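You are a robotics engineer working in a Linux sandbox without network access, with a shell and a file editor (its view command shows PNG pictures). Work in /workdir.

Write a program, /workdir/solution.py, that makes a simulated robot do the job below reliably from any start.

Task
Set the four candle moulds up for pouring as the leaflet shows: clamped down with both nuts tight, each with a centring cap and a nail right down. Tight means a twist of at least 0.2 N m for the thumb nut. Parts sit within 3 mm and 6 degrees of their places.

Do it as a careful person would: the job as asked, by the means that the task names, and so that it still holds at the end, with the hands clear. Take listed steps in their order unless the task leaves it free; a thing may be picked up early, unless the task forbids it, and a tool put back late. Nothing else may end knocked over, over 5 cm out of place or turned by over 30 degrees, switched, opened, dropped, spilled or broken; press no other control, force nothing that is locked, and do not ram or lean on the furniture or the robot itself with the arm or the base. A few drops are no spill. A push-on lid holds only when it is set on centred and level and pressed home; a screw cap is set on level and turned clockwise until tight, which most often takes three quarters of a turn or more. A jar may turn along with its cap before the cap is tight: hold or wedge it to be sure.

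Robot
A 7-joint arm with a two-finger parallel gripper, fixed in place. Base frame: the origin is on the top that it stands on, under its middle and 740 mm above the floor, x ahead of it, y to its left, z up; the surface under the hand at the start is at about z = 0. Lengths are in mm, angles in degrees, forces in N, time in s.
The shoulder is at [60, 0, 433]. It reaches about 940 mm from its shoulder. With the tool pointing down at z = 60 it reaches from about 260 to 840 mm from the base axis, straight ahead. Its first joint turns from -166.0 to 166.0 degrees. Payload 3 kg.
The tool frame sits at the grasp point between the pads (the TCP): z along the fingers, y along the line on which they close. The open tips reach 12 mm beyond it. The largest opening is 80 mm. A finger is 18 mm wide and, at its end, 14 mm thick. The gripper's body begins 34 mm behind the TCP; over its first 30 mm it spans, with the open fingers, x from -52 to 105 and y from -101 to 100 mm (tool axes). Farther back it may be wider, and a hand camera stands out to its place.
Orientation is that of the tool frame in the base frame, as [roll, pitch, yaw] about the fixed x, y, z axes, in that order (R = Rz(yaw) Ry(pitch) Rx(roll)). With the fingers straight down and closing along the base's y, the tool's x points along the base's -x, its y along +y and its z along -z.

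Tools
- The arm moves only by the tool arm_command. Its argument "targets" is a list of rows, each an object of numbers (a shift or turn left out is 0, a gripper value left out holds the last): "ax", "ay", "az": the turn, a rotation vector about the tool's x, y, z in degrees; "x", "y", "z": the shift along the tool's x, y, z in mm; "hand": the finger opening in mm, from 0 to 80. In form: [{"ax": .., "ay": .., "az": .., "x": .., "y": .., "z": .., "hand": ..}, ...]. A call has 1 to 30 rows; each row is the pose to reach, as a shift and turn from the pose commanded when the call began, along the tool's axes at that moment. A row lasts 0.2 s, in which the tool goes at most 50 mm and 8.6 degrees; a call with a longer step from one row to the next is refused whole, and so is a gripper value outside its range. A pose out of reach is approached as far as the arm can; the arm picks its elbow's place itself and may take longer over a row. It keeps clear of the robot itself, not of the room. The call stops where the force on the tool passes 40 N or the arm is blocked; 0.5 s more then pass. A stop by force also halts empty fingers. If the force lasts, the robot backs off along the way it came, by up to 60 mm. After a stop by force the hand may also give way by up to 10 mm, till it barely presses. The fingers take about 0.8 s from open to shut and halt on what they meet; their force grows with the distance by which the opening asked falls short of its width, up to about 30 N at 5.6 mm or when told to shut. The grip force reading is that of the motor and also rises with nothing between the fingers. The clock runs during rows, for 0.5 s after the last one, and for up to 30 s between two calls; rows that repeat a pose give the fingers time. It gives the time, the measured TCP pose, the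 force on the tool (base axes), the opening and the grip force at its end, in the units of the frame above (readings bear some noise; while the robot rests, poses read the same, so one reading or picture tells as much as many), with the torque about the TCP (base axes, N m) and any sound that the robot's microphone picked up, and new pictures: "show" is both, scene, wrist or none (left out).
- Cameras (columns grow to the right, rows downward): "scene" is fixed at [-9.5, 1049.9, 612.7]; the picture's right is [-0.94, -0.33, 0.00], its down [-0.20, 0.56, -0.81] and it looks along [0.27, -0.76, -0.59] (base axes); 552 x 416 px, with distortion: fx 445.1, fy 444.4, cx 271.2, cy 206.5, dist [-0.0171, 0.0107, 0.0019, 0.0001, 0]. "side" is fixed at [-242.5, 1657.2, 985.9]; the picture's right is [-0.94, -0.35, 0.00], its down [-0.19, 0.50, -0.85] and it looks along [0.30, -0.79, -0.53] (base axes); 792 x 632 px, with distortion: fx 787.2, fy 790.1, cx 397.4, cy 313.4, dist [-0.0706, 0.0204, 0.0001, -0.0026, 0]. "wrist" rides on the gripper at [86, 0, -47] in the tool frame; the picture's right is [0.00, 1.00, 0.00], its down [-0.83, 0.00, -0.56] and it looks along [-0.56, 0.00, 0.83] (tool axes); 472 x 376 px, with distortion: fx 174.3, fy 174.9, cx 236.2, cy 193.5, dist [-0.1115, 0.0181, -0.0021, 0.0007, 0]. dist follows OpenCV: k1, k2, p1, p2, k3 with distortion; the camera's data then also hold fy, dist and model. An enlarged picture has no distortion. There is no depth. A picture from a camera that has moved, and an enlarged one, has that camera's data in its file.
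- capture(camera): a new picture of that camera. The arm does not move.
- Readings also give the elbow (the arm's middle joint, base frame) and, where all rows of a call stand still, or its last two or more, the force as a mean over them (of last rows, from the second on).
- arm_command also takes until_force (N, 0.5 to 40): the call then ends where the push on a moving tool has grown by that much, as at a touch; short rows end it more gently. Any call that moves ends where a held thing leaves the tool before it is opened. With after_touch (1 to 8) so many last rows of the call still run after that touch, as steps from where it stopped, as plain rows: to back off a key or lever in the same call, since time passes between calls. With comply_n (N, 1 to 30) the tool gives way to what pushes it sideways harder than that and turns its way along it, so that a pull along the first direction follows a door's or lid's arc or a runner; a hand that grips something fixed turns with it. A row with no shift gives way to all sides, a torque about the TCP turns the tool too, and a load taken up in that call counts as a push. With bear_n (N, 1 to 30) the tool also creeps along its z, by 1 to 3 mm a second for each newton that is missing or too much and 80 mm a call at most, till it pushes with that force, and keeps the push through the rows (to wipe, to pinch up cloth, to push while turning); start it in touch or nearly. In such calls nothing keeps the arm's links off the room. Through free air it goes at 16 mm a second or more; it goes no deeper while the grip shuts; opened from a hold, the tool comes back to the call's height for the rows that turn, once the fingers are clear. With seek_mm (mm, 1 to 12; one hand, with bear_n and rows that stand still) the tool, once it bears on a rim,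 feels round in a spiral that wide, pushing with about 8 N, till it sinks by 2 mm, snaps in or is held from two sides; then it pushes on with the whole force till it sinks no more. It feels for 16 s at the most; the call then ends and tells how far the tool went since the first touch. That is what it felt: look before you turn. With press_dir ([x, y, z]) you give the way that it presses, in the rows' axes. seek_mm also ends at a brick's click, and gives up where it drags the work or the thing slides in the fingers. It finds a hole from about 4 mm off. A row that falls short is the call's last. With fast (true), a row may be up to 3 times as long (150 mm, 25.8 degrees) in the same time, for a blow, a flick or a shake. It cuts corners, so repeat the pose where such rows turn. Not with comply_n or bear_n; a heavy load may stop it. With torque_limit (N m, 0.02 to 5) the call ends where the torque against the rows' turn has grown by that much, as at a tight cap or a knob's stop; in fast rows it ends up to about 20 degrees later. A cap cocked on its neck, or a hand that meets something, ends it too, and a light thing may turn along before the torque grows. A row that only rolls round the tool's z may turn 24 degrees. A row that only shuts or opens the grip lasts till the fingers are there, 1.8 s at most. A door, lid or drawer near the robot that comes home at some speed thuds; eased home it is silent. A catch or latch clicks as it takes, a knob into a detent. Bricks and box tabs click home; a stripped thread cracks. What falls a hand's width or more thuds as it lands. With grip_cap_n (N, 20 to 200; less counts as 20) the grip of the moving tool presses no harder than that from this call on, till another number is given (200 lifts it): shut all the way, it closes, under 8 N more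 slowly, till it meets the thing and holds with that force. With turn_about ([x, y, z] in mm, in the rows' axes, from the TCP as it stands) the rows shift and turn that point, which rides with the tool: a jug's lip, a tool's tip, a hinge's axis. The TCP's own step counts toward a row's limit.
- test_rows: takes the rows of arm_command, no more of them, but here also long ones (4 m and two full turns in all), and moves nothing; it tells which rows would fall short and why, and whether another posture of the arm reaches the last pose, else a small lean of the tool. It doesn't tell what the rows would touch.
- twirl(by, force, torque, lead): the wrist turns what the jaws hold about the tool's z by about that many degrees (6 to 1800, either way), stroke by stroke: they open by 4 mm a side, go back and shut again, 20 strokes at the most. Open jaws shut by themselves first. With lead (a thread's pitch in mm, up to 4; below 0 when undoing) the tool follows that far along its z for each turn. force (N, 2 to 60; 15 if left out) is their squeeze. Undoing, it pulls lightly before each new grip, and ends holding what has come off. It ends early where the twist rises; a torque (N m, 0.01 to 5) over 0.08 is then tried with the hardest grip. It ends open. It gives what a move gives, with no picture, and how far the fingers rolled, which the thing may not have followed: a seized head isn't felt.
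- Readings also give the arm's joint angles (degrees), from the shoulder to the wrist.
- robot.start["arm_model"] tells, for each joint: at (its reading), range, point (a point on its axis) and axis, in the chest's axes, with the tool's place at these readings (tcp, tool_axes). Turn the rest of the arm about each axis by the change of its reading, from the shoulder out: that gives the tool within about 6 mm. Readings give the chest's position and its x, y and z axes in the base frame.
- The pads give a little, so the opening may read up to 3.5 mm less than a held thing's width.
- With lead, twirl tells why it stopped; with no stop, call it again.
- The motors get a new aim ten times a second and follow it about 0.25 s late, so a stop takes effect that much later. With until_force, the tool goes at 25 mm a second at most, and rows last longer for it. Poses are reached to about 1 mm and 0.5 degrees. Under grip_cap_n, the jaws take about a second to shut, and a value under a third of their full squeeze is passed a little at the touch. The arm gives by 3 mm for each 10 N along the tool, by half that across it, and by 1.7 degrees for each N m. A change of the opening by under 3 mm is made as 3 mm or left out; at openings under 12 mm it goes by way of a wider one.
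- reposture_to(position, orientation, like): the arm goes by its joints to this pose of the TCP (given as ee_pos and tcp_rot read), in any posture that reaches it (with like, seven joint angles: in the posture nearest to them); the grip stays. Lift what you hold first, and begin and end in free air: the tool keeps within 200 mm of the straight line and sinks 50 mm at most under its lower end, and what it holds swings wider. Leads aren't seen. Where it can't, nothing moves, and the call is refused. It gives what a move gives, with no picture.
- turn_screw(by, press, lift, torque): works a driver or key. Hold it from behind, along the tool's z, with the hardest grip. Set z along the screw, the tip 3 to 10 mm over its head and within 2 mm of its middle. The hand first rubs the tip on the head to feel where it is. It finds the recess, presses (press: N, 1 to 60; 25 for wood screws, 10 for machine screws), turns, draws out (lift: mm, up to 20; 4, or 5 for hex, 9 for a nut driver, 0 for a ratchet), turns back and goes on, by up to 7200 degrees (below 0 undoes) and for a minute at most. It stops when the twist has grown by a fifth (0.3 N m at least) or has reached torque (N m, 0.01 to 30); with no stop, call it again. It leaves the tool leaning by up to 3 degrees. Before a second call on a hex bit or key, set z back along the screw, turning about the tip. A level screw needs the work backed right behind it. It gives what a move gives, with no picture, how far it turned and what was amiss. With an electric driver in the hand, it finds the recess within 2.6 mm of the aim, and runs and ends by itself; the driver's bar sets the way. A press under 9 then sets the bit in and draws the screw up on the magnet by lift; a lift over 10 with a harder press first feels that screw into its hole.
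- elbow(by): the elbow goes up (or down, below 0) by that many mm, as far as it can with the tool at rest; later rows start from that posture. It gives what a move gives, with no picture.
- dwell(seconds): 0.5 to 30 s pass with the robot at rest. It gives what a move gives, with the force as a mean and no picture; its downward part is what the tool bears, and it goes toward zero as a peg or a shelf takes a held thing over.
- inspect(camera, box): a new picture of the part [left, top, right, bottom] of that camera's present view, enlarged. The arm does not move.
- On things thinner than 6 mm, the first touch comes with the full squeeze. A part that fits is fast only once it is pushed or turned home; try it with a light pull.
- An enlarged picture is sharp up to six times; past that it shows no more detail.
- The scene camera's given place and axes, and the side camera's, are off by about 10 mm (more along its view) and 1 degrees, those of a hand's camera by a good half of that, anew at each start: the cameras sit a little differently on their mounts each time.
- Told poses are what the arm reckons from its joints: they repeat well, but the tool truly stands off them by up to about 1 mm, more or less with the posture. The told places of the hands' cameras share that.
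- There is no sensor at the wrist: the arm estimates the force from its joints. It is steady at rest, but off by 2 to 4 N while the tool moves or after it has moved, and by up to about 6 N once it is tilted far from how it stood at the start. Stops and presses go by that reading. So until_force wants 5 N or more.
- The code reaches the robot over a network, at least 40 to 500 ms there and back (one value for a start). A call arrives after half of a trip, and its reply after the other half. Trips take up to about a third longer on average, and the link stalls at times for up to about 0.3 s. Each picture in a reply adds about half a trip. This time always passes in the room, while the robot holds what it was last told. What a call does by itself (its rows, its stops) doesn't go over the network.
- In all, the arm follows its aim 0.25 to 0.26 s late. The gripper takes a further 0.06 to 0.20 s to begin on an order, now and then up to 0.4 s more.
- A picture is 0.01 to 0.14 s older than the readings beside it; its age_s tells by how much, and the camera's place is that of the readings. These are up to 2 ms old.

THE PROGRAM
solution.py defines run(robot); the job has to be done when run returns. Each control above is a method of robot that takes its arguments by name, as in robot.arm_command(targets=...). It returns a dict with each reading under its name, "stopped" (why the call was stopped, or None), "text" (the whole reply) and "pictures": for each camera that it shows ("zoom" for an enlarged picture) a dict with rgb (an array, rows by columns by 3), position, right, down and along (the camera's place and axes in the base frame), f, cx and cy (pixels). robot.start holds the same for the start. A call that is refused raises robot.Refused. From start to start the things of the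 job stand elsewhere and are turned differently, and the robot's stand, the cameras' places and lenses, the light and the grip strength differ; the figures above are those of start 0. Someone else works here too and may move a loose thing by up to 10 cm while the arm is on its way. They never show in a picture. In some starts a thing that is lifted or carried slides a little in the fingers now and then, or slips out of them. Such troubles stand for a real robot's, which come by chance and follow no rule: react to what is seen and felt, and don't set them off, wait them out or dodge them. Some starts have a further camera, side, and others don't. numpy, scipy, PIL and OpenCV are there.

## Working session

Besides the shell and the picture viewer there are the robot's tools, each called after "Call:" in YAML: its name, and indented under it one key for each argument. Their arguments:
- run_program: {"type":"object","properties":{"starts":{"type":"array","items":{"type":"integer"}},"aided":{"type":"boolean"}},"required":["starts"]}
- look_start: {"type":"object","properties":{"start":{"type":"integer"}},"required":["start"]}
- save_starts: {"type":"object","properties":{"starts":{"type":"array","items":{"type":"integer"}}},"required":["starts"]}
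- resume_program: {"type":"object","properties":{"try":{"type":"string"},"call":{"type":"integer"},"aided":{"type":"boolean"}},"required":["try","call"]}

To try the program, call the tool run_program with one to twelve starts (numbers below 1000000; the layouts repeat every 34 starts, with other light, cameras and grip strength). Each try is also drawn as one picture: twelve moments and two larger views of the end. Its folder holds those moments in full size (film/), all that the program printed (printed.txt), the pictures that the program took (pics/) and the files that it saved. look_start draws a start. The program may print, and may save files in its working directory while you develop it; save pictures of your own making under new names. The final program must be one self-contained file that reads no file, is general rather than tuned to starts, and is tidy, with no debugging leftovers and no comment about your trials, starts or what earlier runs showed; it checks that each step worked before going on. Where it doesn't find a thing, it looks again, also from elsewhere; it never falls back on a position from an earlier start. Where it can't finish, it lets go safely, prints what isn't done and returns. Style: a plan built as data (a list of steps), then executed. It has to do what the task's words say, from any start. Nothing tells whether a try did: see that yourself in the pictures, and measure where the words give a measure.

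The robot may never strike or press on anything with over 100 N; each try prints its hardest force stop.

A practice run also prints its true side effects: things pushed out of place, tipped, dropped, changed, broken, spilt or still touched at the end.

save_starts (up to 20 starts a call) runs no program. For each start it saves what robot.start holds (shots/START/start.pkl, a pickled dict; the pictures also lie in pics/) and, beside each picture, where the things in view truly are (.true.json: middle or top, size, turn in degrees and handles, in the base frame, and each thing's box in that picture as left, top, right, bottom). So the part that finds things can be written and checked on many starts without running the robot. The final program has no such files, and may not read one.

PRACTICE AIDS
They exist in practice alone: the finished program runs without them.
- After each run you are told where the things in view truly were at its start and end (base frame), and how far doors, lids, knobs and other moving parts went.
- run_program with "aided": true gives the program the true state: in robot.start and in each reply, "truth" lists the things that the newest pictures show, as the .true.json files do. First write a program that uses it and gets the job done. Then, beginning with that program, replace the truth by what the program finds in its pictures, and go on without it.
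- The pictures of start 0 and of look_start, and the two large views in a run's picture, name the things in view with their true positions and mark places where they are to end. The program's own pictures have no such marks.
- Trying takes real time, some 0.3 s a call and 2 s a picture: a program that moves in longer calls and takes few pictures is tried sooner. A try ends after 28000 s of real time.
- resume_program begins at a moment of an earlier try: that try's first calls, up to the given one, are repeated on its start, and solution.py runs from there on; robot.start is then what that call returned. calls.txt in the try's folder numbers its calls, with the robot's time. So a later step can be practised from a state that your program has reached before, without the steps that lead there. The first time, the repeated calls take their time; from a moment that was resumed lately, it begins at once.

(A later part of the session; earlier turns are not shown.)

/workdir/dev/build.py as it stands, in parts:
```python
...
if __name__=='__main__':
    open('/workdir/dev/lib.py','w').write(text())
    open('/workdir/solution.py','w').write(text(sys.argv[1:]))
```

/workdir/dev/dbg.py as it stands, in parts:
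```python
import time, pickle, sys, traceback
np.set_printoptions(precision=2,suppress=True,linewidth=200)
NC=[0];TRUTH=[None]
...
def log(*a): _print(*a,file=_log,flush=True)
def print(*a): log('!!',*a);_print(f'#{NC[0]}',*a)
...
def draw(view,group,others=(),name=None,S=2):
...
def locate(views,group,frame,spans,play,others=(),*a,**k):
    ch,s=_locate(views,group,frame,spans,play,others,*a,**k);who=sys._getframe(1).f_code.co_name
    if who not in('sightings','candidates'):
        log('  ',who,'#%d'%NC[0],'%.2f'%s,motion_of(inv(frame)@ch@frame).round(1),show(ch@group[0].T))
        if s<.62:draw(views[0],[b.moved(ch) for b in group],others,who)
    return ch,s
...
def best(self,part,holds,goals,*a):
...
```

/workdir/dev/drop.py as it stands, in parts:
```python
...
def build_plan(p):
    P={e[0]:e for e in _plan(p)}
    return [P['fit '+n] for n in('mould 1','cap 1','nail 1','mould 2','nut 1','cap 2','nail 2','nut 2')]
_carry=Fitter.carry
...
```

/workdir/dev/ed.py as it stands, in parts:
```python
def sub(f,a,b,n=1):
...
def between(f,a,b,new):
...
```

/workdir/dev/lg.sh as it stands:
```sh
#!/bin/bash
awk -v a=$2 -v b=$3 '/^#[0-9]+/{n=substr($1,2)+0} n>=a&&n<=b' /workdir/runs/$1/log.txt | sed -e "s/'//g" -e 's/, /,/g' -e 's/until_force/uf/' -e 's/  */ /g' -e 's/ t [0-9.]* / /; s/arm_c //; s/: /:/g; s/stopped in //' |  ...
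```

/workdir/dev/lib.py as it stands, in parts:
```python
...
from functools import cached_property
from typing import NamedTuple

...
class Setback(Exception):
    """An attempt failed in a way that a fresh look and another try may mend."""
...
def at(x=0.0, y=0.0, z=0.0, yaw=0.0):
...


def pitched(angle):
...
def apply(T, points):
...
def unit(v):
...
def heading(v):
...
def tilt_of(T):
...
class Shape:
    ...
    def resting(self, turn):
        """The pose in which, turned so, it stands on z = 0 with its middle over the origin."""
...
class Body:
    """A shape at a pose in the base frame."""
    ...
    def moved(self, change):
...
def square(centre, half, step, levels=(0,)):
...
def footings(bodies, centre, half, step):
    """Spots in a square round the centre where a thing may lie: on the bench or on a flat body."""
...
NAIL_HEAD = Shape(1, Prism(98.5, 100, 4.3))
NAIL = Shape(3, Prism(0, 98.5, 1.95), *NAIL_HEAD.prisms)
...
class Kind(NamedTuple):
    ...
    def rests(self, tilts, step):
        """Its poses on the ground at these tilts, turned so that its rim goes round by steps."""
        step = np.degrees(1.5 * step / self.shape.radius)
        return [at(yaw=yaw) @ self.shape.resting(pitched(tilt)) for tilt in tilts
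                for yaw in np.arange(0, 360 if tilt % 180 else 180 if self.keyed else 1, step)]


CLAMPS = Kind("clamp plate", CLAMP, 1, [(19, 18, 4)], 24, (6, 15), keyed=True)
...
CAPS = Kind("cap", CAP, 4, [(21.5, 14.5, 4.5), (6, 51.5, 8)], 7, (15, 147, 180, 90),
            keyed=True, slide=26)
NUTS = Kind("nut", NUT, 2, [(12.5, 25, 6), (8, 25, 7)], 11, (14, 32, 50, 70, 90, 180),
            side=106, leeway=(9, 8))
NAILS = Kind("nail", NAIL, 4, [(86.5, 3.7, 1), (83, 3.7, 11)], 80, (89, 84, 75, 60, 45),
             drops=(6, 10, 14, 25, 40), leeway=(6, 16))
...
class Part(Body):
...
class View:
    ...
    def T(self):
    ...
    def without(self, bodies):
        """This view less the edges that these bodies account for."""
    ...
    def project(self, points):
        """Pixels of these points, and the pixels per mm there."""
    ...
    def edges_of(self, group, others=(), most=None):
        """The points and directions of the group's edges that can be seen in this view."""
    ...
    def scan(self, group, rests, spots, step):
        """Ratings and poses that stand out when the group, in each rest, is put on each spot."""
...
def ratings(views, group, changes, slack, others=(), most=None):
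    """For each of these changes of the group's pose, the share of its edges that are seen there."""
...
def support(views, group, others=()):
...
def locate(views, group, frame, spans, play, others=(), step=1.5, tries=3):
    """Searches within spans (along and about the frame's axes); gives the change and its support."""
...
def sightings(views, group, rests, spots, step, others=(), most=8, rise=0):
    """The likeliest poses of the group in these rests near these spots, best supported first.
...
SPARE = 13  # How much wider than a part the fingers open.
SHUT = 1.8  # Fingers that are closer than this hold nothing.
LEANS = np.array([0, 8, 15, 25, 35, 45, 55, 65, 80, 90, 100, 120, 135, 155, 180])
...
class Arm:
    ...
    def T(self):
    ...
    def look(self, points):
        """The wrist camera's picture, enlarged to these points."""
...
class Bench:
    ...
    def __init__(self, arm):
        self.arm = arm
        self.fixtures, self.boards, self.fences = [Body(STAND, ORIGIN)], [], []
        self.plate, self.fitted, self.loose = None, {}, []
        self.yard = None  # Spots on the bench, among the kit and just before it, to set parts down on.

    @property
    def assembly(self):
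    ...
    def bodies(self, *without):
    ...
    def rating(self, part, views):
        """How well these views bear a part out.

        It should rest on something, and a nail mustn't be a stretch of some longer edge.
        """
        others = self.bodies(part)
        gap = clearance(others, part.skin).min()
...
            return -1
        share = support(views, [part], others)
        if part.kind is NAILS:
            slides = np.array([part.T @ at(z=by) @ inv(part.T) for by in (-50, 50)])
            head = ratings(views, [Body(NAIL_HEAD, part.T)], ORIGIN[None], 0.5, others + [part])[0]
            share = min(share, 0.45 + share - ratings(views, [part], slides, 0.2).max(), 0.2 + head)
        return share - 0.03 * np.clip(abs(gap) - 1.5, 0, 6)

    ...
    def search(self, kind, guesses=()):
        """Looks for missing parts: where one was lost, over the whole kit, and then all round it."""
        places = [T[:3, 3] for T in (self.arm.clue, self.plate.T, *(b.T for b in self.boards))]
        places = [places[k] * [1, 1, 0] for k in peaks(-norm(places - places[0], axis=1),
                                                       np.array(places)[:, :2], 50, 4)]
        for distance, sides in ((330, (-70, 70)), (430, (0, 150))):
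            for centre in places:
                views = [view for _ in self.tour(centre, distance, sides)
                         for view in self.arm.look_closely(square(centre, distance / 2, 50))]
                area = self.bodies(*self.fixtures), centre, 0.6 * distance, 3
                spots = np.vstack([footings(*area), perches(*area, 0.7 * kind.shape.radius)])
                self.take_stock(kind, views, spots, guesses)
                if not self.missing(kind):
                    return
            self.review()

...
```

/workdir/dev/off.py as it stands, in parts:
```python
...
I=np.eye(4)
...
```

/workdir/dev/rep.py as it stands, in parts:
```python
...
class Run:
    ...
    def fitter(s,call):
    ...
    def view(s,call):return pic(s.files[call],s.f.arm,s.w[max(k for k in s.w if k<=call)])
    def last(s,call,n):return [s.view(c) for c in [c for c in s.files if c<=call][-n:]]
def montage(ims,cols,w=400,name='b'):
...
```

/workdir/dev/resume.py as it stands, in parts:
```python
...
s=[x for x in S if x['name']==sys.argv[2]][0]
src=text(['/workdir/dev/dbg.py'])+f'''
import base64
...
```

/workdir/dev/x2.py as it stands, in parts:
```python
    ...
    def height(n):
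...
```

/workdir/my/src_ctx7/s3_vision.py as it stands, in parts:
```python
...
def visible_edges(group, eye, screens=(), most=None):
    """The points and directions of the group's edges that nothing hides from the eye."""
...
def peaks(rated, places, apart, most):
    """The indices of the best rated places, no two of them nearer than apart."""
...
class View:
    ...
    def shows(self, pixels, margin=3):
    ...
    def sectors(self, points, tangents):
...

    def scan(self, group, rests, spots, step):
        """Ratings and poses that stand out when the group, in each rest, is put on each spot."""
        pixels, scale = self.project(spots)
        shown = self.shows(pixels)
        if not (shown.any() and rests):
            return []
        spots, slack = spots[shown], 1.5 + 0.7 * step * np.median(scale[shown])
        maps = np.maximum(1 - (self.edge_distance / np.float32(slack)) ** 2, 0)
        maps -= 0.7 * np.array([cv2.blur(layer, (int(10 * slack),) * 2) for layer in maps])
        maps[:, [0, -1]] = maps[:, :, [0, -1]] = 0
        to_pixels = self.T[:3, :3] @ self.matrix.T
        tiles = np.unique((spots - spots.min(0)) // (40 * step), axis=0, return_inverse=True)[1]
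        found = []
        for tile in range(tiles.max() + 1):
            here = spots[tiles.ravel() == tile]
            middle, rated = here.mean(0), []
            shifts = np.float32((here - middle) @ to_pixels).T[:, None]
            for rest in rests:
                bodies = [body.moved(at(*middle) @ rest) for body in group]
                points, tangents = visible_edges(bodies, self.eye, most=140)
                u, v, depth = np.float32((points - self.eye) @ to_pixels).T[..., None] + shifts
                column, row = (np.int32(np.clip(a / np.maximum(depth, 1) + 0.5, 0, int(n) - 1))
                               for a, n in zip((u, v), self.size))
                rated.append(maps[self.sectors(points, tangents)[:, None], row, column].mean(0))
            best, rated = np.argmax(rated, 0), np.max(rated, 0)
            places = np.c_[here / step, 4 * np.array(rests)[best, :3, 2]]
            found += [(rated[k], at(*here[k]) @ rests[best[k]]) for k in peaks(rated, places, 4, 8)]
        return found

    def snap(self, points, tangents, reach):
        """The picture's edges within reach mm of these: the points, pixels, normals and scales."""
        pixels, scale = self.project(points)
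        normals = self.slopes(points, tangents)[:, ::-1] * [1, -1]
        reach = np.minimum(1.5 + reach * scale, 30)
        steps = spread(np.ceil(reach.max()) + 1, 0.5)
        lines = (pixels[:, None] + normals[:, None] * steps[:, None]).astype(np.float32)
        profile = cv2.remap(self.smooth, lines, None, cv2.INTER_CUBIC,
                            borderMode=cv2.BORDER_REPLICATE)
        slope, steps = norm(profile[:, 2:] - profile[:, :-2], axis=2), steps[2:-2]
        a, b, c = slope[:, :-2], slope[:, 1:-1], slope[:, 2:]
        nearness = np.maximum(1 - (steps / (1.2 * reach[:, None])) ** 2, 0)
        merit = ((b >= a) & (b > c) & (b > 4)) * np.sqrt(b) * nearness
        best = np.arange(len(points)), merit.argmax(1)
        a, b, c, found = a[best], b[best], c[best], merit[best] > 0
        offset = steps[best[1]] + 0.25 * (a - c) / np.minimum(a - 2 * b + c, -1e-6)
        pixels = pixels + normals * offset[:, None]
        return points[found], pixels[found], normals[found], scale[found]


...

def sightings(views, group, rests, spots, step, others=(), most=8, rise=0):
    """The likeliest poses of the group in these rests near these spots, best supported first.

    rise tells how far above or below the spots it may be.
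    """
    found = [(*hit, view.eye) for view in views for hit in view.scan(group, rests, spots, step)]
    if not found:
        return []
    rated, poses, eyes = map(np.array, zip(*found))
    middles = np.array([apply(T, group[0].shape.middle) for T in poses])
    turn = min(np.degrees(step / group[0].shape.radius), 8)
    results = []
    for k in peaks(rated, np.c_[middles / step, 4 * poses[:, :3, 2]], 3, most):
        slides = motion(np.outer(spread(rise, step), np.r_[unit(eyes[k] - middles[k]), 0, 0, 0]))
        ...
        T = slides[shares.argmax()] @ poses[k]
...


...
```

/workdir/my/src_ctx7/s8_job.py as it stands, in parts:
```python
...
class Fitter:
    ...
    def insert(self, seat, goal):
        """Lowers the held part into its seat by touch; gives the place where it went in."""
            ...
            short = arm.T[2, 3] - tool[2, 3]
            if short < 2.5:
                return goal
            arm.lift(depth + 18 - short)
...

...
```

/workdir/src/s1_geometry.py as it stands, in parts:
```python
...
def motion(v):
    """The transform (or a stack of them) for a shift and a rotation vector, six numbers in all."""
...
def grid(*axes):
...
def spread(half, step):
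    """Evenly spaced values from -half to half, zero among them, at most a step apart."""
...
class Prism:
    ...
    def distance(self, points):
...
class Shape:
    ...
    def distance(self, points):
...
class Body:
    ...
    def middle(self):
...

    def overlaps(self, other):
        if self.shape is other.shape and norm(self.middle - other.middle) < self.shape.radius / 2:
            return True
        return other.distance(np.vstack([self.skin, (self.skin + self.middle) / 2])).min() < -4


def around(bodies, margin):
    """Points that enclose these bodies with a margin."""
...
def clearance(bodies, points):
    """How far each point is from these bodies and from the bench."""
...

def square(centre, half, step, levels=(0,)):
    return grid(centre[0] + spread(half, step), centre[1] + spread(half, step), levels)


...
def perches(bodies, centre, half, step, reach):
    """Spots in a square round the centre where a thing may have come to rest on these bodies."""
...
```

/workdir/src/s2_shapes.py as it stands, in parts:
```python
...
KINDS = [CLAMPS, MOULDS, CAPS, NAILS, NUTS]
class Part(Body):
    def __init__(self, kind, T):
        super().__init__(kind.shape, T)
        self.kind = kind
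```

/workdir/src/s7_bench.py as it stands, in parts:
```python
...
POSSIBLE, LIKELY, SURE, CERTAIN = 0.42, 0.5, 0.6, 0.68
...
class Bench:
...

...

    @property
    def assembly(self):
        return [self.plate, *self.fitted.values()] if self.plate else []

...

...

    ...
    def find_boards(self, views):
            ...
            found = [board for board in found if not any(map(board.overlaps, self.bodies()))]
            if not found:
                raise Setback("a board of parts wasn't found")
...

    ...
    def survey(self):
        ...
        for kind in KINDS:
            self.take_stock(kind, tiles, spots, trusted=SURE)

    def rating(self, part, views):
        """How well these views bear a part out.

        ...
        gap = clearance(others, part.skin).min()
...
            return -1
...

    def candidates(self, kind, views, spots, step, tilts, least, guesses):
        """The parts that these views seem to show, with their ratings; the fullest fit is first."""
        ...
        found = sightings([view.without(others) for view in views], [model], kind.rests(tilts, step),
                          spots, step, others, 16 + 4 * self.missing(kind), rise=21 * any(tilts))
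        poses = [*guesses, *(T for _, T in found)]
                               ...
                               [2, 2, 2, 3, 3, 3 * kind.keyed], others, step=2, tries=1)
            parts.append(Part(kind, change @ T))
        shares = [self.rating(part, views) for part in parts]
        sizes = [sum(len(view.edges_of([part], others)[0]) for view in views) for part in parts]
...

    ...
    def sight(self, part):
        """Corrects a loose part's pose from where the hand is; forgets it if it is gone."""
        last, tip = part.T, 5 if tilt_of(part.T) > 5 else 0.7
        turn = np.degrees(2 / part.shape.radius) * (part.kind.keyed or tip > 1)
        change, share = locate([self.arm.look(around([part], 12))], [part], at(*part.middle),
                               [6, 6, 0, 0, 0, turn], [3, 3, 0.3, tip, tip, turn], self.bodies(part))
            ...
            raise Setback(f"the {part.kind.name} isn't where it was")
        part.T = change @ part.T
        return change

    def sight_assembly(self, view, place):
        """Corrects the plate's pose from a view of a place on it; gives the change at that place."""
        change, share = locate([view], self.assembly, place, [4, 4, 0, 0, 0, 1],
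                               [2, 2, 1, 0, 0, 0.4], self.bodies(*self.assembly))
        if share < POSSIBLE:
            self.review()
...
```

View /workdir/my/b.png

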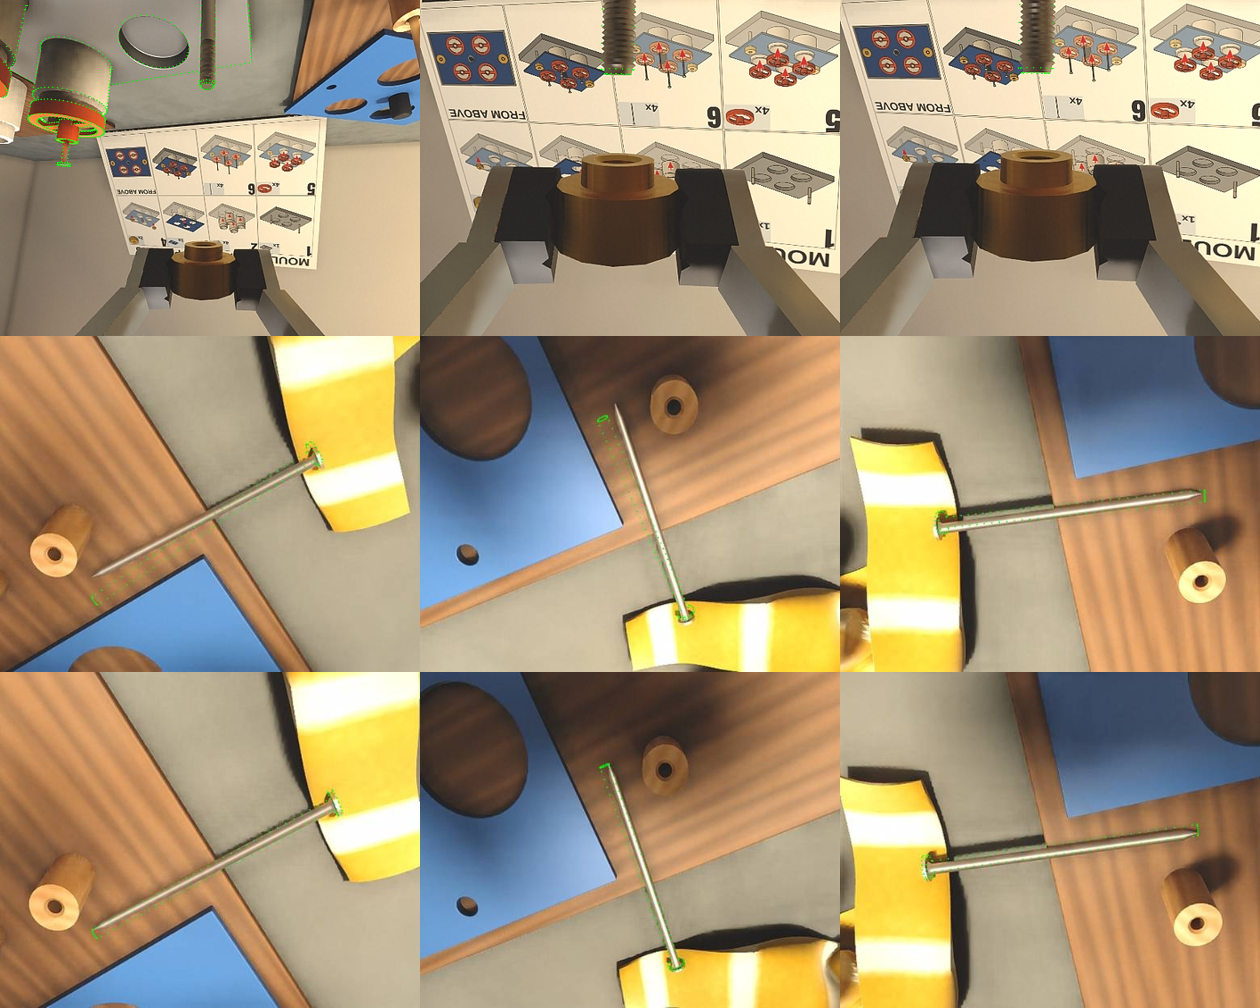

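```bash
cd /workdir && export OMP_NUM_THREADS=1 OPENBLAS_NUM_THREADS=1 && cat > dev/b1.py <<'E'
from rep import *
r=Run('021_start39');ims=[]
CASES=[(102,(659,250,26),70,61),(324,(728,308,11),90,44),(340,(728,308,11),90,44),(416,(728,308,11),90,44),(448,(528,444,3),88.6,134.7+180),(515,(478,-132,3),88.6,110)]
for c,m,tilt,yaw in CASES:
    f=r.fitter(c);b=f.bench;views=r.last(c,3);o=b.bodies();best=None
    for y in(yaw,yaw+180):
        p=Part(NAILS,at(*m,y)@pitched(tilt)@at(z=-50))
        ch,s=locate(views,[p],at(*p.middle),[1.5,1.5,0,0,0,3],[1,1,.01,0,0,2],o);p.T=ch@p.T
        if not best or s>best[0]:best=s,p
    s,p=best
    ch,s2=locate(views,[p],p.T@at(z=50),[2,2,6,0,0,0],[2,2,2,3,3,0],o,2,1);q=Part(NAILS,ch@p.T)
    sl=lambda p:ratings(views,[p],np.array([p.T@at(z=by)@inv(p.T) for by in(-50,50)]),.2)
    print(c,'%.2f %.2f'%(s,b.rating(p,views)),p.middle,round(heading(p.T[:,2])),'head',ratings(views,[Body(NAIL_HEAD,p.T)],I[None],.5,o+[p]),sl(p),'free %.2f %.2f'%(s2,b.rating(q,views)),q.middle,round(tilt_of(q.T),1))
    if c in(324,448,515):
        for v in views:
            u,sc=v.project(apply(p.T,[(0,0,88)]));x,y=(u[0]*5).astype(int);h=int(20*sc[0]*5)
            ims.append(cv2.copyMakeBorder(draw(v,[p],o,5),h,h,h,h,0)[y:y+2*h,x:x+2*h])
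        e=cv2.resize(np.uint8((v.edge_distance==0).any(0))*255,None,fx=5,fy=5,interpolation=0);ims.append(cv2.cvtColor(cv2.copyMakeBorder(e,h,h,h,h,0)[y:y+2*h,x:x+2*h],8))
montage(ims,4,330)
E
python3 dev/b1.py
```

```text
102 0.71 0.70 [658.51 249.2   26.  ] 61 head [0.66] [0.27 0.28] free 0.70 0.70 [658.49 249.08  26.33] 70.3
324 0.63 0.63 [728.36 308.02  11.  ] 43 head [0.72] [0.22 0.25] free 0.56 0.52 [728.69 308.12   7.72] 90.1
340 0.54 0.54 [727.81 308.31  11.  ] 42 head [0.61] [0.18 0.24] free 0.60 -1.00 [728.56 308.28   6.86] 89.1
416 0.55 0.55 [727.74 308.33  11.  ] 42 head [0.64] [0.18 0.21] free 0.67 0.63 [728.09 308.61   8.26] 89.5
448 0.59 0.59 [528.02 442.69   3.  ] 135 head [0.58] [0.23 0.26] free 0.57 0.57 [527.77 442.92   2.91] 87.0
515 0.66 0.66 [ 478.15 -132.12    3.  ] 111 head [0.66] [0.26 0.28] free 0.67 0.67 [ 478.22 -132.04    2.51] 88.4
```

View /workdir/my/b.png

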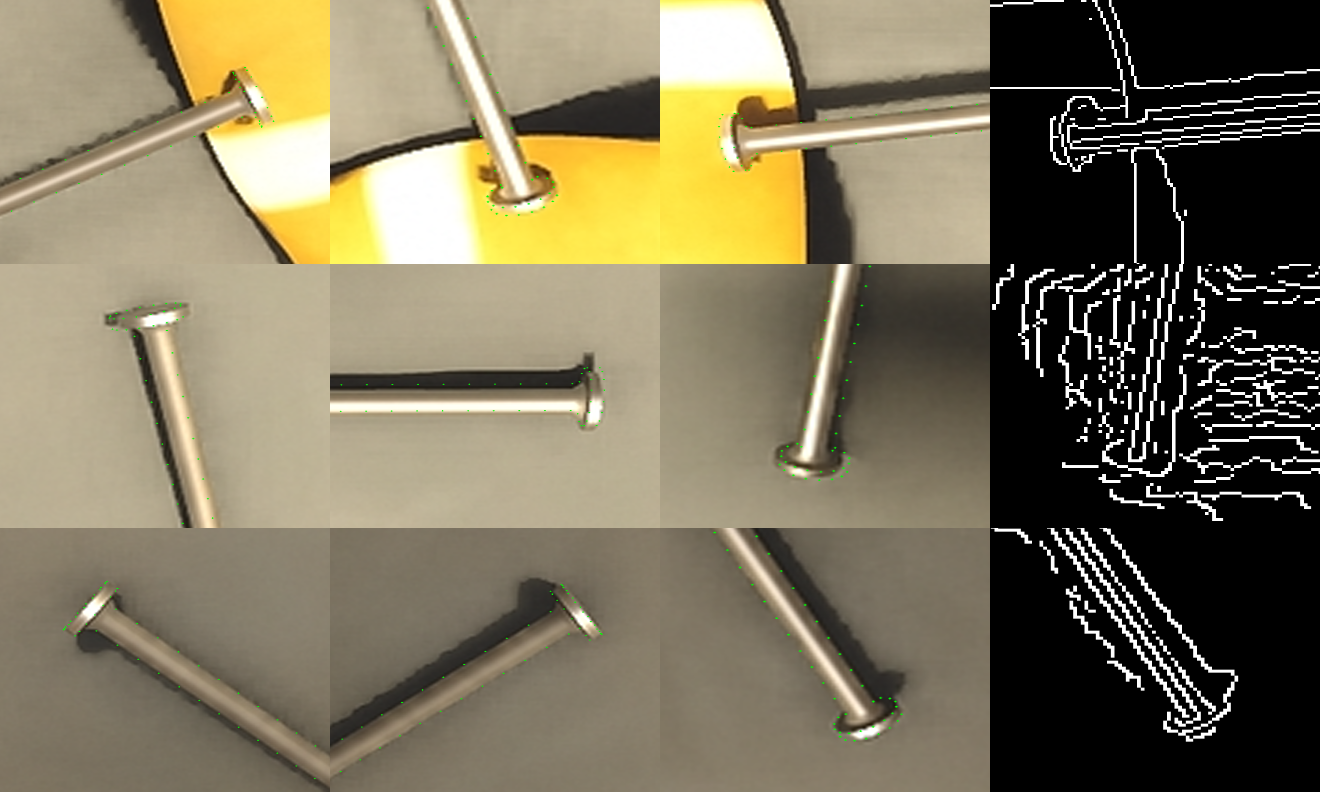

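```bash
cd /workdir && export OMP_NUM_THREADS=1 OPENBLAS_NUM_THREADS=1 && cat > dev/b2.py <<'E'
from rep import *
r=Run('021_start39');c=324
f=r.fitter(c);b=f.bench;views=r.last(c,3);o=b.bodies()
area=np.array([734,310,19]),31,2
spots=np.vstack([square(*area,[2]),footings(o,*area)]);bare=[v.without(o) for v in views]
rests=NAILS.rests([0,*NAILS.tilts],2)
hits=[(*h,k) for k,v in enumerate(bare) for h in v.scan([Body(NAIL,I)],rests,spots,2)];hits.sort(key=lambda h:-h[0]);print(len(hits))
for s,T,k in hits[:24]:print('%.2f'%s,k,apply(T,NAIL.middle).round(),round(tilt_of(T)),round(heading(T[:,2])),end=' | ')
print()
for s,T in sightings(bare,[Body(NAIL,I)],rests,spots,2,o,20,21)[:8]:print('%.2f'%s,apply(T,NAIL.middle).round(),round(tilt_of(T)),round(heading(T[:,2])))
E
python3 dev/b2.py
```

```text
24
0.61 2 [728. 308.   9.] 84 41 | 0.59 0 [728. 308.  12.] 89 45 | 0.58 1 [728. 306.   9.] 84 45 | 0.58 1 [724. 304.  16.] 84 45 | 0.56 2 [728. 304.  16.] 84 41 | 0.55 0 [730. 316.  26.] 60 -148 | 0.55 2 [730. 296.  35.] 60 31 | 0.54 2 [722. 302.   9.] 84 -134 | 0.53 2 [730. 300.  28.] 60 31 | 0.53 1 [732. 312.  17.] 75 -141 | 0.52 2 [726. 302.  16.] 84 -134 | 0.52 0 [724. 302.   5.] 89 45 | 0.51 1 [717. 300.  39.] 45 -144 | 0.51 2 [730. 310.   9.] 84 -134 | 0.51 0 [726. 308.  17.] 75 -141 | 0.50 2 [720. 300.   9.] 84 41 | 0.50 1 [724. 306.  28.] 60 -141 | 0.49 1 [740. 322.  37.] 45 -141 | 0.49 0 [720. 304.  16.] 84 45 | 0.49 1 [720. 302.  17.] 75 45 | 0.47 0 [730. 322.  39.] 45 62 | 0.47 0 [728. 314.  24.] 75 -141 | 0.47 1 [728. 310.  24.] 75 -137 | 0.46 0 [732. 324.  39.] 45 -154 | 
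0.65 [729. 308.   6.] 85 43
0.62 [729. 308.   5.] 87 44
0.52 [724. 302.   8.] 90 43
0.50 [729. 308.   8.] 85 -136
0.48 [724. 303.   9.] 84 -136
0.47 [735. 313.   7.] 76 -139
0.47 [723. 302.   9.] 85 -136
0.47 [734. 312.   9.] 76 -139
```

```bash
cd /workdir && dev/lg.sh 021_start39 106 114 150 | grep -v repos; dev/lg.sh 021_start39 420 422 150;  dev/lg.sh 021_start39 453 455 150; dev/lg.sh 021_start39 525 528 150; dev/lg.sh 021_start39 535 537 150
```

```text
#106 {uf:9,to:[-52,0,85,-1,6,0]} [674.6,281.2,58.1] F [1.0,-0.2,-0.1] w 16.5 0.1 [33,88,-10,28,-7,95,-31] [out of reach,approached as far as the arm c
#107 {to:[0,0,0,0,0,0,0]} [674.5,281.1,58.1] F [1.1,-0.1,-0.1] w 0.0 28.6 [33,88,-10,28,-7,95,-31] 
#108 {to:[0,0,0,0,0,0,17]} [674.6,281.1,58.1] F [1.0,-0.2,-0.1] w 17.2 0.0 [33,88,-10,28,-7,95,-31] 
!! fit nail 1:the fingers didnt close on the nail
 grasp squar nail [658. 250. 24.] tilt 71 120 2s (lean 26,[-8.3,0.1,87.2,180.0,45.0,179.5],3.7,0.0,7.9)
#109 {to:[50,2,-70,0,0,0]} [674.6,280.8,143.5] F [1.6,0.8,1.1] w 17.2 0.1 [37,70,-14,50,-5,92,-33] 
 sight #111 0.61 [ 1.1 1.4 -0. 2.1 -1.2 0. ] [637. 210.1 6.4 1.4 68.9 62.6]
#112 {uf:9,to:[-44,0,87,0,-2,0]} [675.3,278.7,45.7] F [1.9,0.8,0.1] w 17.2 0.1 [30,70,-4,63,-9,68,-28] 
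#113 {to:[0,0,0,0,0,0,0]} [674.9,279.0,45.8] F [3.1,-0.8,0.1] w 2.6 42.0 [30,69,-4,64,-10,68,-28] 
#114 {to:[50,0,-113,0,0,0]} [674.2,279.0,168.0] F [0.2,0.6,1.4] w 2.6 42.3 [31,54,-4,73,-10,74,-29] 
 sight_load #115 0.78 [ 2.6 -0.4 0.5 0. 1.2 -0. ] [637. 210.7 128.4 1. 70.2 62.2]
#420 {uf:9,to:[-2,-1,118,0,0,0]} [729.9,308.8,22.1] F [1.0,0.6,-0.9] w 36.3 0.0 [26,72,-2,64,3,44,-52] 
#421 {to:[0,0,0,0,0,0,0]} [729.9,308.8,22.1] F [0.8,0.1,-0.8] w 2.3 42.1 [26,72,-2,64,3,44,-52] 
#422 {to:[1,1,-125,0,0,0]} [729.2,308.8,146.5] F [1.8,0.6,0.3] w 2.3 42.0 [27,55,-4,76,4,49,-52] 
 sight_load #423 0.15 [ 2.2 -0.7 -1.8 -0.2 -3.1 -0. ] [693. 272.3 131.2 -0.1 89.2 44.3]
 sight_load #423 0.28 [ -1.7 -0.1 -2.7 -0.1 -25.6 -0. ] [697.7 277.4 117. -0.4 66.7 44.4]
 sight_load #424 0.19 [-2.8 0.5 -3.6 0.2 -5.4 0. ] [691.1 272.7 134.2 0. 86.8 44. ]
 sight_load #424 0.26 [10.5 0.6 15.4 -0.5 23.7 0.1] [ 704.7 285.5 145.6 179.7 64. -136.2]
#453 {uf:9,to:[-71,-2,104,0,-1,0]} [505.6,468.5,17.0] F [2.5,-1.5,1.8] w 16.5 0.1 [67,64,-17,88,-28,41,-54] 
#454 {to:[0,0,0,0,0,0,0]} [505.6,468.4,17.0] F [2.5,-1.3,2.0] w 2.3 42.4 [67,64,-17,88,-28,41,-54] 
#455 {to:[71,0,-106,0,0,0]} [505.7,468.1,144.5] F [3.3,-0.2,-1.1] w 2.3 42.4 [69,46,-18,98,-28,47,-58] 
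 sight_load #456 0.65 [ 4. 0.3 1.7 0.3 -3.9 0. ] [563. 409.8 120.8 -0.8 85. 133.9]
#525 {uf:9,to:[-3,0,113,0,0,0]} [459.8,406.9,31.1] F [1.1,0.1,-0.2] w 2.3 42.2 [43,48,2,114,-7,19,-39] 
#526 {uf:6,to:[-1,0,24,0,0,0]} [459.2,407.6,13.0] F [0.4,-0.8,0.6] w 2.3 41.7 [44,51,2,112,-8,18,-39] row 13:touch 
#527 {to:[0,0,0,0,0,0,12]} [459.3,407.6,13.0] F [0.3,-0.8,0.3] w 12.2 0.1 [43,51,2,112,-8,18,-39] 
#528 {to:[1,0,-45,0,0,0]} [459.0,406.7,58.1] F [0.9,0.2,0.4] w 12.2 0.0 [43,44,2,116,-8,21,-38] 
 let_go #529 0.66 [-0.2 1.6 -6.5 1.6 0. 0.4] [459.7 322.1 -0.6 -0. -88.4 -89.5]
 grasp squar nail [459. 372. 1.] tilt 88 120 2s (lean 8,[13.0,-0.0,83.8,180.0,-80.0,180.0],3.7,0.0,9.2)
#535 {uf:9,to:[16,0,124,0,2,0]} [459.3,404.0,15.2] F [2.6,0.3,-0.5] w 17.2 0.0 [14,58,29,106,-56,37,-188] 
#536 {to:[0,0,0,0,0,0,0]} [459.2,403.9,16.2] F [-0.8,-0.7,2.2] w 2.3 42.4 [14,58,29,106,-56,37,-188] 
#537 {to:[-14,0,-131,0,0,0]} [459.2,403.3,148.1] F [1.8,-1.8,2.5] w 2.3 42.1 [6,42,41,116,-46,45,-193] 
 sight_load #538 0.69 [-1.1 0.2 -1.9 -0.2 -1.5 -0. ] [459.6 318.3 130.9 -2.9 -87.9 -87. ]
```

```bash
cd /workdir && export OMP_NUM_THREADS=1 OPENBLAS_NUM_THREADS=1 && cat runs/01[5-9]*/log.txt runs/02*/log.txt | grep -o " w [0-3]\.[0-9] " | sort | uniq -c | tr '\n' ' '; echo; cat > /tmp/e.py <<'E'
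import sys;sys.path.insert(0,'/workdir/dev')
from ed import *
sub('src/s1_geometry.py','def overlaps(self, other):','def overlaps(self, other, depth=2):')
sub('src/s1_geometry.py','/ 2])).min() < -4','/ 2])).min() < -depth')
sub('src/s7_bench.py','''        if gap < -4 or any(map(part.overlaps, others)):''','''        if gap < -4 or any(part.overlaps(other, 4) for other in others):''')
sub('src/s1_geometry.py','''def square(centre''','''def settled(body, bodies):
    """The nearby pose, a little tipped and raised or lowered, in which a rod lies lowest on these."""
    frame, steps = at(*body.middle, heading(body.T[:, 2])), spread(8, 0.5)
    poses = frame @ motion(grid([0], [0], steps, [0], steps, [0])) @ inv(frame) @ body.T
    points = body.shape.skin @ poses[:, :3, :3].transpose(0, 2, 1) + poses[:, None, :3, 3]
    near = [other for other in bodies if other.distance(body.skin).min() < 15]
    gaps = clearance(near, points.reshape(-1, 3)).reshape(len(poses), -1).min(1)
    return poses[np.argmax(gaps > -0.2)]


def square(centre''')
sub('src/s2_shapes.py','''        self.kind = kind
''','''        self.kind = kind

    @property
    def is_lying_nail(self):
        """Such a part shows its height poorly, as its shadow and its gleam run along it."""
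        return self.kind is NAILS and abs(tilt_of(self.T) - 90) < 9
''')
sub('src/s7_bench.py','''            parts.append(Part(kind, change @ T))
''','''            parts.append(self.part_at(kind, change @ T))
''')
sub('src/s7_bench.py','''    def rating(self''','''    def part_at(self, kind, T):
        """A part as it is seen; a lying nail is put on the ground, as its shadow belies its height."""
        if kind is NAILS and abs(tilt_of(T) - 90) < 9:
            T = settled(Body(NAIL, T), self.bodies())
        return Part(kind, T)

    def rating(self''')
between('src/s2_shapes.py','\n    @property\n    def is_lying',None,'')
sub('src/s7_bench.py','''        last, tip = part.T, 5 if tilt_of(part.T) > 5 else 0.7
        turn = np.degrees(2 / part.shape.radius) * (part.kind.keyed or tip > 1)
''','''        last, turn, fallen = part.T, np.degrees(2 / part.shape.radius), tilt_of(part.T) > 5
        tip = 5 if fallen and part.kind is not NAILS else 0.7
        turn *= fallen or part.kind.keyed
''')
sub('src/s8_job.py','''        part.T = change @ part.T
        bench.loose.append(part)
''','''        bench.loose.append(bench.part_at(part.kind, change @ part.T))
''')
sub('src/s7_bench.py','''trusted=SURE)
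''','''trusted=SURE)
            if sum(map(self.missing, KINDS[:KINDS.index(kind) + 1])) > 3:
                raise Setback("too many parts are missing from the boards")
''')
sub('src/s7_bench.py','''        change, share = locate([view], self.assembly, place, [4, 4, 0, 0, 0, 1],
                               [2, 2, 1, 0, 0, 0.4], self.bodies(*self.assembly))
''','''        views, others = [view], self.bodies(*self.assembly)
        if len(view.edges_of(self.assembly, others)[0]) < 60:
            views.append(self.arm.look(around(self.assembly, 10)))
        change, share = locate(views, self.assembly, place, [4, 4, 0, 0, 0, 1],
                               [2, 2, 1, 0, 0, 0.4], others)
''')
sub('src/s8_job.py','''            if short < 2.5:
''','''            if goal[2, 3] + short < seat.T[2, 3] + kind.drops[-1] + 2.5:
''')
E
python3 /tmp/e.py; python3 dev/build.py; cat > dev/a5.py <<'E'
from rep import *
def go(run,call,kind,centre=None,dist=330,ex=None):
    r=Run(run);f=r.fitter(call);b=f.bench;t=time.time()
    if ex is None:
        views=r.last(call,8);area=b.bodies(*b.fixtures),np.array([*centre,0]),.6*dist,3
        spots=np.vstack([footings(*area),perches(*area,.7*kind.shape.radius)])
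        o=b.candidates(kind,views,spots,3,[0,*kind.tilts],.2,[])
    else:
        R=kind.shape.radius;area=np.array(ex),6+R/2,max(1.5,R/25)
        o=b.candidates(kind,r.last(call,3),np.vstack([square(*area,[ex[2]]),footings(b.bodies(),*area)]),area[2],[0,*kind.tilts],.2,[])
    print(run,call,kind.name,'%.0fs'%(time.time()-t),*['%.2f %s %d;'%(s,p.middle.round().astype(int),tilt_of(p.T)) for s,p in o[:4]],flush=True)
A,B,Cc='019_start80','019_start89','021_start39'
J=[(A,914,NAILS,(277,584)),(A,924,NAILS,(320,515)),(Cc,96,NAILS,(681,294)),(Cc,318,NAILS,(650,261))]+[(Cc,c,NAILS,None,0,e) for c,e in[(102,(657,237,15)),(324,(734,310,2)),(340,(728,309,4)),(346,(727,367,0)),(353,(712,25,3)),(379,(395,-135,17)),(387,(482,-202,5)),(416,(729,308,7)),(448,(528,442,0)),(515,(476,-133,0))]]
if __name__=='__main__':
  for j in J[int(sys.argv[1])::2]:go(*j)
E
(python3 dev/a5.py 0 & python3 dev/a5.py 1; wait)
```

```text
    142  w 0.0       55  w 2.3        2  w 2.6        7  w 3.1        8  w 3.4       98  w 3.5       51  w 3.6       12  w 3.7       20  w 3.8        8  w 3.9  
019_start80 914 nail 53s 0.60 [344 527  12] 88; 0.33 [213 684  37] 133;
019_start80 924 nail 55s 0.63 [344 523  23] 102; 0.34 [235 698  26] 58; 0.30 [312 721  35] 133; 0.20 [317 682  39] 41;
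021_start39 96 nail 61s 0.32 [698 438  38] 135; 0.26 [692 235  48] 42; 0.22 [744 414  44] 135;
021_start39 318 nail 66s 0.51 [729 308  11] 89; 0.36 [710 389  36] 133; 0.26 [695 132  51] 137; 0.21 [733 187  54] 136;
021_start39 102 nail 10s 0.63 [659 250  24] 65;
021_start39 324 nail 11s 0.58 [729 308  11] 89; 0.21 [736 319  43] 136;
021_start39 340 nail 10s 0.57 [729 308  11] 90;
021_start39 346 nail 11s 0.34 [730 377   8] 82;
021_start39 353 nail 10s 0.34 [721  -3   3] 88; 0.32 [711  33  29] 121; 0.28 [684  -3   3] 87;
021_start39 379 nail 12s 0.33 [ 398 -111   31] 58; 0.27 [ 383 -121   70] 134; 0.22 [ 425 -131   12] 88;
021_start39 387 nail 10s 0.33 [ 484 -201    3] 88;
021_start39 448 nail 9s 0.56 [528 443   3] 88; 0.27 [529 424  35] 45;
021_start39 416 nail 12s 0.55 [729 308  11] 90;
021_start39 515 nail 9s 0.67 [ 478 -132    3] 88; 0.31 [ 466 -123   35] 133;
```

```bash
cd /workdir && export OMP_NUM_THREADS=1 OPENBLAS_NUM_THREADS=1 && cat > /tmp/e.py <<'E'
import sys;sys.path.insert(0,'/workdir/dev')
from ed import *
sub('src/s5_planning.py','SHUT = 1.8','SHUT = 1.2')
sub('src/s7_bench.py','''            share = min(share, 0.45 + share - ratings(views, [part], slides, 0.2).max(), 0.2 + head)
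''','''            beyond = ratings(views, [part], slides, 0.2).max()
            share = min(0.08 + share, 0.45 + share - beyond, 0.2 + head)
''')
sub('src/s2_shapes.py','(89, 84, 75, 60, 45)','(89, 82, 74, 66, 56, 45, 18, 9)')
between('src/s2_shapes.py','        step = np.degrees(1.5','\n\nCLAMPS','''        step = np.degrees(1.5 * step / self.shape.radius)
        return [at(yaw=yaw) @ self.shape.resting(pitched(tilt)) for tilt in tilts
                for yaw in np.arange(0, 180 if self.keyed and not tilt % 180 else 360,
                                     step / max(np.sin(np.radians(tilt)), self.keyed, 0.001))]
''')
sub('src/s7_bench.py','''        for distance, sides in ((330, (-70, 70)), (430, (0, 150))):
            for centre in places:
''','''        for distance in (330, 430):
            sides = next(self.search_sides)
            for centre in places:
''')
sub('src/s7_bench.py','''to set parts down on.
''','''to set parts down on.
        self.search_sides = cycle([(-70, 70), (0, 150), (-130, 20), (-30, 110), (-100, 130)])
''')
sub('src/s0_head.py','from typing','from itertools import cycle\nfrom typing')
between('dev/drop.py','DROPS={','\nSTEP',"DROPS={'fit mould 2':[65],'fit nut 1':[75],'fit nut 2':[60,20],'fit cap 2':[88],'fit nail 1':[10],'fit nail 2':[20]}")
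sub('dev/drop.py',"('mould 1','cap 1','nail 1','mould 2','nut 1','cap 2','nail 2','nut 2')","('mould 1','mould 2','mould 3','mould 4','clamp plate','nut 1','nut 2','cap 1','cap 2','nail 1','nail 2')")
sub('dev/dbg.py',"log('  ',who,'#%d'%NC[0],'%.2f'%s,","log('  ',who,'#%d'%NC[0],'%.2f'%s,*(['n%d'%len(views[0].edges_of(group,others)[0])] if who=='sight_assembly' else []),")
sub('dev/dbg.py',"import time,","import warnings;warnings.filterwarnings('ignore','Gimbal')\nimport time,")
E
python3 /tmp/e.py; python3 dev/build.py; sed -n '/def rests/,/^CLAMPS/p' src/s2_shapes.py; python3 - <<'E'
import sys;sys.path.insert(0,'dev')
from lib import *
for k in KINDS:print(k.name,[len(k.rests([t],3)) for t in (0,*k.tilts)])
E
cat > /tmp/t.py <<'E'
import sys;sys.path.insert(0,'/workdir/dev')
from a5 import *
for j in [(Cc,96,NAILS,(681,294)),(Cc,571,NUTS,(530,230)),(Cc,577,NUTS,None,0,(525,229,9)),(Cc,102,NAILS,None,0,(657,237,15)),(Cc,271,CAPS,None,0,(290,-31,9)),(Cc,353,NAILS,None,0,(712,25,3))][int(sys.argv[1])::2]:go(*j)
E
(python3 /tmp/t.py 0 & python3 /tmp/t.py 1; wait)
```

```text
    def rests(self, tilts, step):
        """Its poses on the ground at these tilts, turned so that its rim goes round by steps."""
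        step = np.degrees(1.5 * step / self.shape.radius)
        return [at(yaw=yaw) @ self.shape.resting(pitched(tilt)) for tilt in tilts
                for yaw in np.arange(0, 180 if self.keyed and not tilt % 180 else 360,
                                     step / max(np.sin(np.radians(tilt)), self.keyed, 0.001))]


CLAMPS = Kind("clamp plate", CLAMP, 1, [(19, 18, 4)], 24, (6, 15), keyed=True)
clamp plate [89, 177, 177]
mould [1, 59, 1, 13]
cap [20, 40, 40, 20, 40]
nail [1, 71, 70, 68, 65, 59, 50, 22, 11]
nut [1, 6, 12, 17, 21, 22, 1]
021_start39 571 nut 28s 0.90 [525 229  20] 39; 0.36 [688 170  22] 85; 0.34 [620 194  21] 102; 0.21 [563 168  31] 88;
021_start39 102 nail 12s 0.78 [659 249  26] 70; 0.29 [650 210  49] 17; 0.22 [642 237  70] 16;
021_start39 353 nail 12s 0.42 [721  -3   3] 88; 0.32 [716  13  42] 136;
021_start39 96 nail 65s 0.34 [639 384  51] 172; 0.36 [698 441  35] 135; 0.32 [798 452  34] 134; 0.24 [665 311  68] 160;
021_start39 577 nut 7s 0.91 [525 229  20] 39;
021_start39 271 cap 10s 0.85 [290 -31  20] 0;
```

```bash
cd /workdir && export OMP_NUM_THREADS=1 OPENBLAS_NUM_THREADS=1 && cat > dev/b3.py <<'E'
from rep import *
r=Run('021_start39');c=96
f=r.fitter(c);b=f.bench;views=r.last(c,8);o=b.bodies()
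p=Part(NAILS,at(658.5,249.2,26,61)@pitched(70)@at(z=-50))
print(b.rating(p,views),[(round(support([v],[p],o),2),len(v.edges_of([p],o)[0])) for v in views])
area=b.bodies(*b.fixtures),np.array([681,294,0]),198,3
spots=np.vstack([footings(*area),perches(*area,35)]);bare=[v.without(o) for v in views]
rests=NAILS.rests([0,*NAILS.tilts],3);t=time.time()
hits=[(*h,k) for k,v in enumerate(bare) for h in v.scan([Body(NAIL,I)],rests,spots,3)];hits.sort(key=lambda h:-h[0]);print(len(hits),time.time()-t)
t=time.time();out=[]
for n,(s,T,k) in enumerate(hits[:150]):
    m=apply(T,NAIL.middle);sl=motion(np.outer(spread(21,3),np.r_[unit(bare[k].eye-m),0,0,0]));sh=ratings(bare,[Body(NAIL,T)],sl,1.5,most=100)
    out.append((s+sh.max(),n,s,sh.max(),apply(sl[sh.argmax()],m).round(),round(tilt_of(T)),round(heading(T[:,2]))))
print(time.time()-t)
out.sort(key=lambda x:-x[0])
for i,x in enumerate(out):
    if i<6 or norm(x[4]-p.middle)<25:print(i,x[1],'%.2f %.2f'%x[2:4],*x[4:])
E
python3 dev/b3.py
```

```text
0.6926332765477954 [(np.float64(0.0), 0), (np.float64(0.53), 85), (np.float64(0.0), 0), (np.float64(0.58), 68), (np.float64(0.62), 57), (np.float64(0.72), 86), (np.float64(0.63), 57), (np.float64(0.64), 88)]
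486 52.43248271942139
0.7072415351867676
0 65 0.47 0.66 [681. 333.  18.] 56 -44
1 103 0.45 0.65 [657. 216.  88.] 18 33
2 148 0.43 0.66 [681. 333.  18.] 56 -44
3 107 0.45 0.64 [660. 255.  18.] 82 62
4 27 0.51 0.57 [656. 219.  75.] 18 33
5 132 0.44 0.63 [631. 305.  33.] 56 -38
6 125 0.44 0.62 [659. 245.  18.] 89 -124
10 64 0.47 0.58 [660. 238.  43.] 45 51
11 110 0.45 0.60 [656. 236.  27.] 56 -112
12 102 0.45 0.59 [661. 257.  18.] 89 -113
16 73 0.47 0.55 [665. 246.  45.] 18 17
18 126 0.44 0.58 [660. 238.  43.] 45 51
20 146 0.43 0.58 [657. 243.  18.] 82 52
25 137 0.44 0.53 [665. 264.  27.] 56 -106
65 17 0.53 0.29 [648. 245.  37.] 18 -61
121 36 0.50 0.17 [652. 246.  46.] 18 -61
```

```bash
cd /workdir && export OMP_NUM_THREADS=1 OPENBLAS_NUM_THREADS=1 && cat > /tmp/e.py <<'E'
import sys;sys.path.insert(0,'/workdir/dev')
from ed import *
between('src/s3_vision.py','    def scan(','    def snap(','''    def scan(self, group, rests, spots, step):
        """For each rest and spot, how much better than by chance the group's edges fit there."""
        rated = np.zeros((len(rests), len(spots)), np.float32)
        pixels, scale = self.project(spots)
        shown = self.shows(pixels)
        if not shown.any():
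            return rated
        slack = 1.5 + 0.7 * step * np.median(scale[shown])
        maps = np.maximum(1 - (self.edge_distance / np.float32(slack)) ** 2, 0)
        maps -= 0.7 * np.array([cv2.blur(layer, (int(10 * slack),) * 2) for layer in maps])
        maps[:, [0, -1]] = maps[:, :, [0, -1]] = 0
        to_pixels = self.T[:3, :3] @ self.matrix.T
        tiles = (spots - spots[shown].min(0)) // (40 * step)
        for tile in np.unique(tiles[shown], axis=0):
            here = np.flatnonzero(shown & (tiles == tile).all(1))
            middle = spots[here].mean(0)
            shifts = np.float32((spots[here] - middle) @ to_pixels).T[:, None]
            for k, rest in enumerate(rests):
                bodies = [body.moved(at(*middle) @ rest) for body in group]
                points, tangents = visible_edges(bodies, self.eye, most=140)
                u, v, depth = np.float32((points - self.eye) @ to_pixels).T[..., None] + shifts
                column, row = (np.int32(np.clip(a / np.maximum(depth, 1) + 0.5, 0, int(n) - 1))
                               for a, n in zip((u, v), self.size))
                rated[k, here] = maps[self.sectors(points, tangents)[:, None], row, column].mean(0)
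        return rated

''')
between('src/s3_vision.py','def sightings(','    if not found:','''def best_fits(rated, rests, spots, step, most):
    """The ratings and poses that stand out in a scan."""
    best, rated = rated.argmax(0), rated.max(0)
    places = np.c_[spots / step, 4 * np.array(rests)[best, :3, 2]]
    return [(rated[k], at(*spots[k]) @ rests[best[k]])
            for k in peaks(rated, places, 4, most) if rated[k] > 0]


def sightings(views, group, rests, spots, step, others=(), most=8, rise=0):
    """The likeliest poses of the group in these rests near these spots, best supported first.

    rise tells how far above or below the spots it may be.
    """
    scans = {}
    for view in views if rests else ():
        eye = tuple(view.eye.round())
        scans[eye] = np.maximum(scans.get(eye, 0), view.scan(group, rests, spots, step))
    found = [(*fit, eye) for eye in scans for fit in best_fits(scans[eye], rests, spots, step, most)]
    if len(scans) > 1:
        found += [(1 + rating, T, eye) for rating, T in
                  best_fits(sum(scans.values()), rests, spots, step, most // 2)]
        most += most // 2
''')
sub('src/s7_bench.py','16 + 4 * self.missing','10 + 4 * self.missing')
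E
python3 /tmp/e.py; python3 dev/build.py; cat > /tmp/t.py <<'E'
import sys;sys.path.insert(0,'/workdir/dev')
from a5 import *
for j in [(Cc,96,NAILS,(681,294)),(A,924,NAILS,(320,515)),(A,960,NAILS,(277,584),430),(Cc,571,NUTS,(530,230)),(Cc,577,NUTS,None,0,(525,229,9)),(B,293,NUTS,(160,590)),(Cc,102,NAILS,None,0,(657,237,15)),(Cc,324,NAILS,None,0,(734,310,2)),(Cc,448,NAILS,None,0,(528,442,0)),(Cc,318,NAILS,(650,261)),(A,301,NUTS,(213,432))][int(sys.argv[1])::2]:go(*j)
E
(python3 /tmp/t.py 0 & python3 /tmp/t.py 1; wait)
```

```text
019_start80 924 nail 45s 0.62 [345 527  12] 88; 0.49 [333 527  55] 16; 0.45 [485 421   3] 88; 0.46 [211 684  28] 56;
021_start39 96 nail 48s 0.64 [659 252  23] 74; 0.47 [680 334  32] 69; 0.38 [640 384  52] 172; 0.40 [700 436  36] 44;
021_start39 571 nut 21s 0.90 [525 229  20] 39; 0.34 [621 193  20] 101; 0.35 [690 171  23] 89; 0.35 [687 161  21] 55;
019_start89 293 nut 25s 0.53 [222 561  12] 82; 0.51 [134 590   9] 40; 0.37 [239 690  11] 65; 0.39 [311 547  40] 89;
021_start39 324 nail 12s 0.70 [729 308  11] 90; 0.29 [736 319  43] 136;
019_start80 960 nail 92s 0.61 [345 526  12] 88; 0.49 [269 729  11] 80; 0.37 [332 678  49] 168; 0.37 [200 768   3] 88;
021_start39 577 nut 7s 0.91 [525 229  20] 39;
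021_start39 102 nail 13s 0.78 [658 249  26] 70; 0.26 [654 210  62] 162;
021_start39 318 nail 67s 0.60 [729 308  11] 90; 0.45 [710 389  36] 47; 0.42 [737 361  22] 66; 0.23 [696 132  46] 134;
021_start39 448 nail 11s 0.66 [528 443   3] 88;
019_start80 301 nut 28s 0.69 [233 478  17] 178; 0.44 [195 404  16] 91; 0.54 [382 425  19] 68; 0.36 [215 598  30] 129;
```

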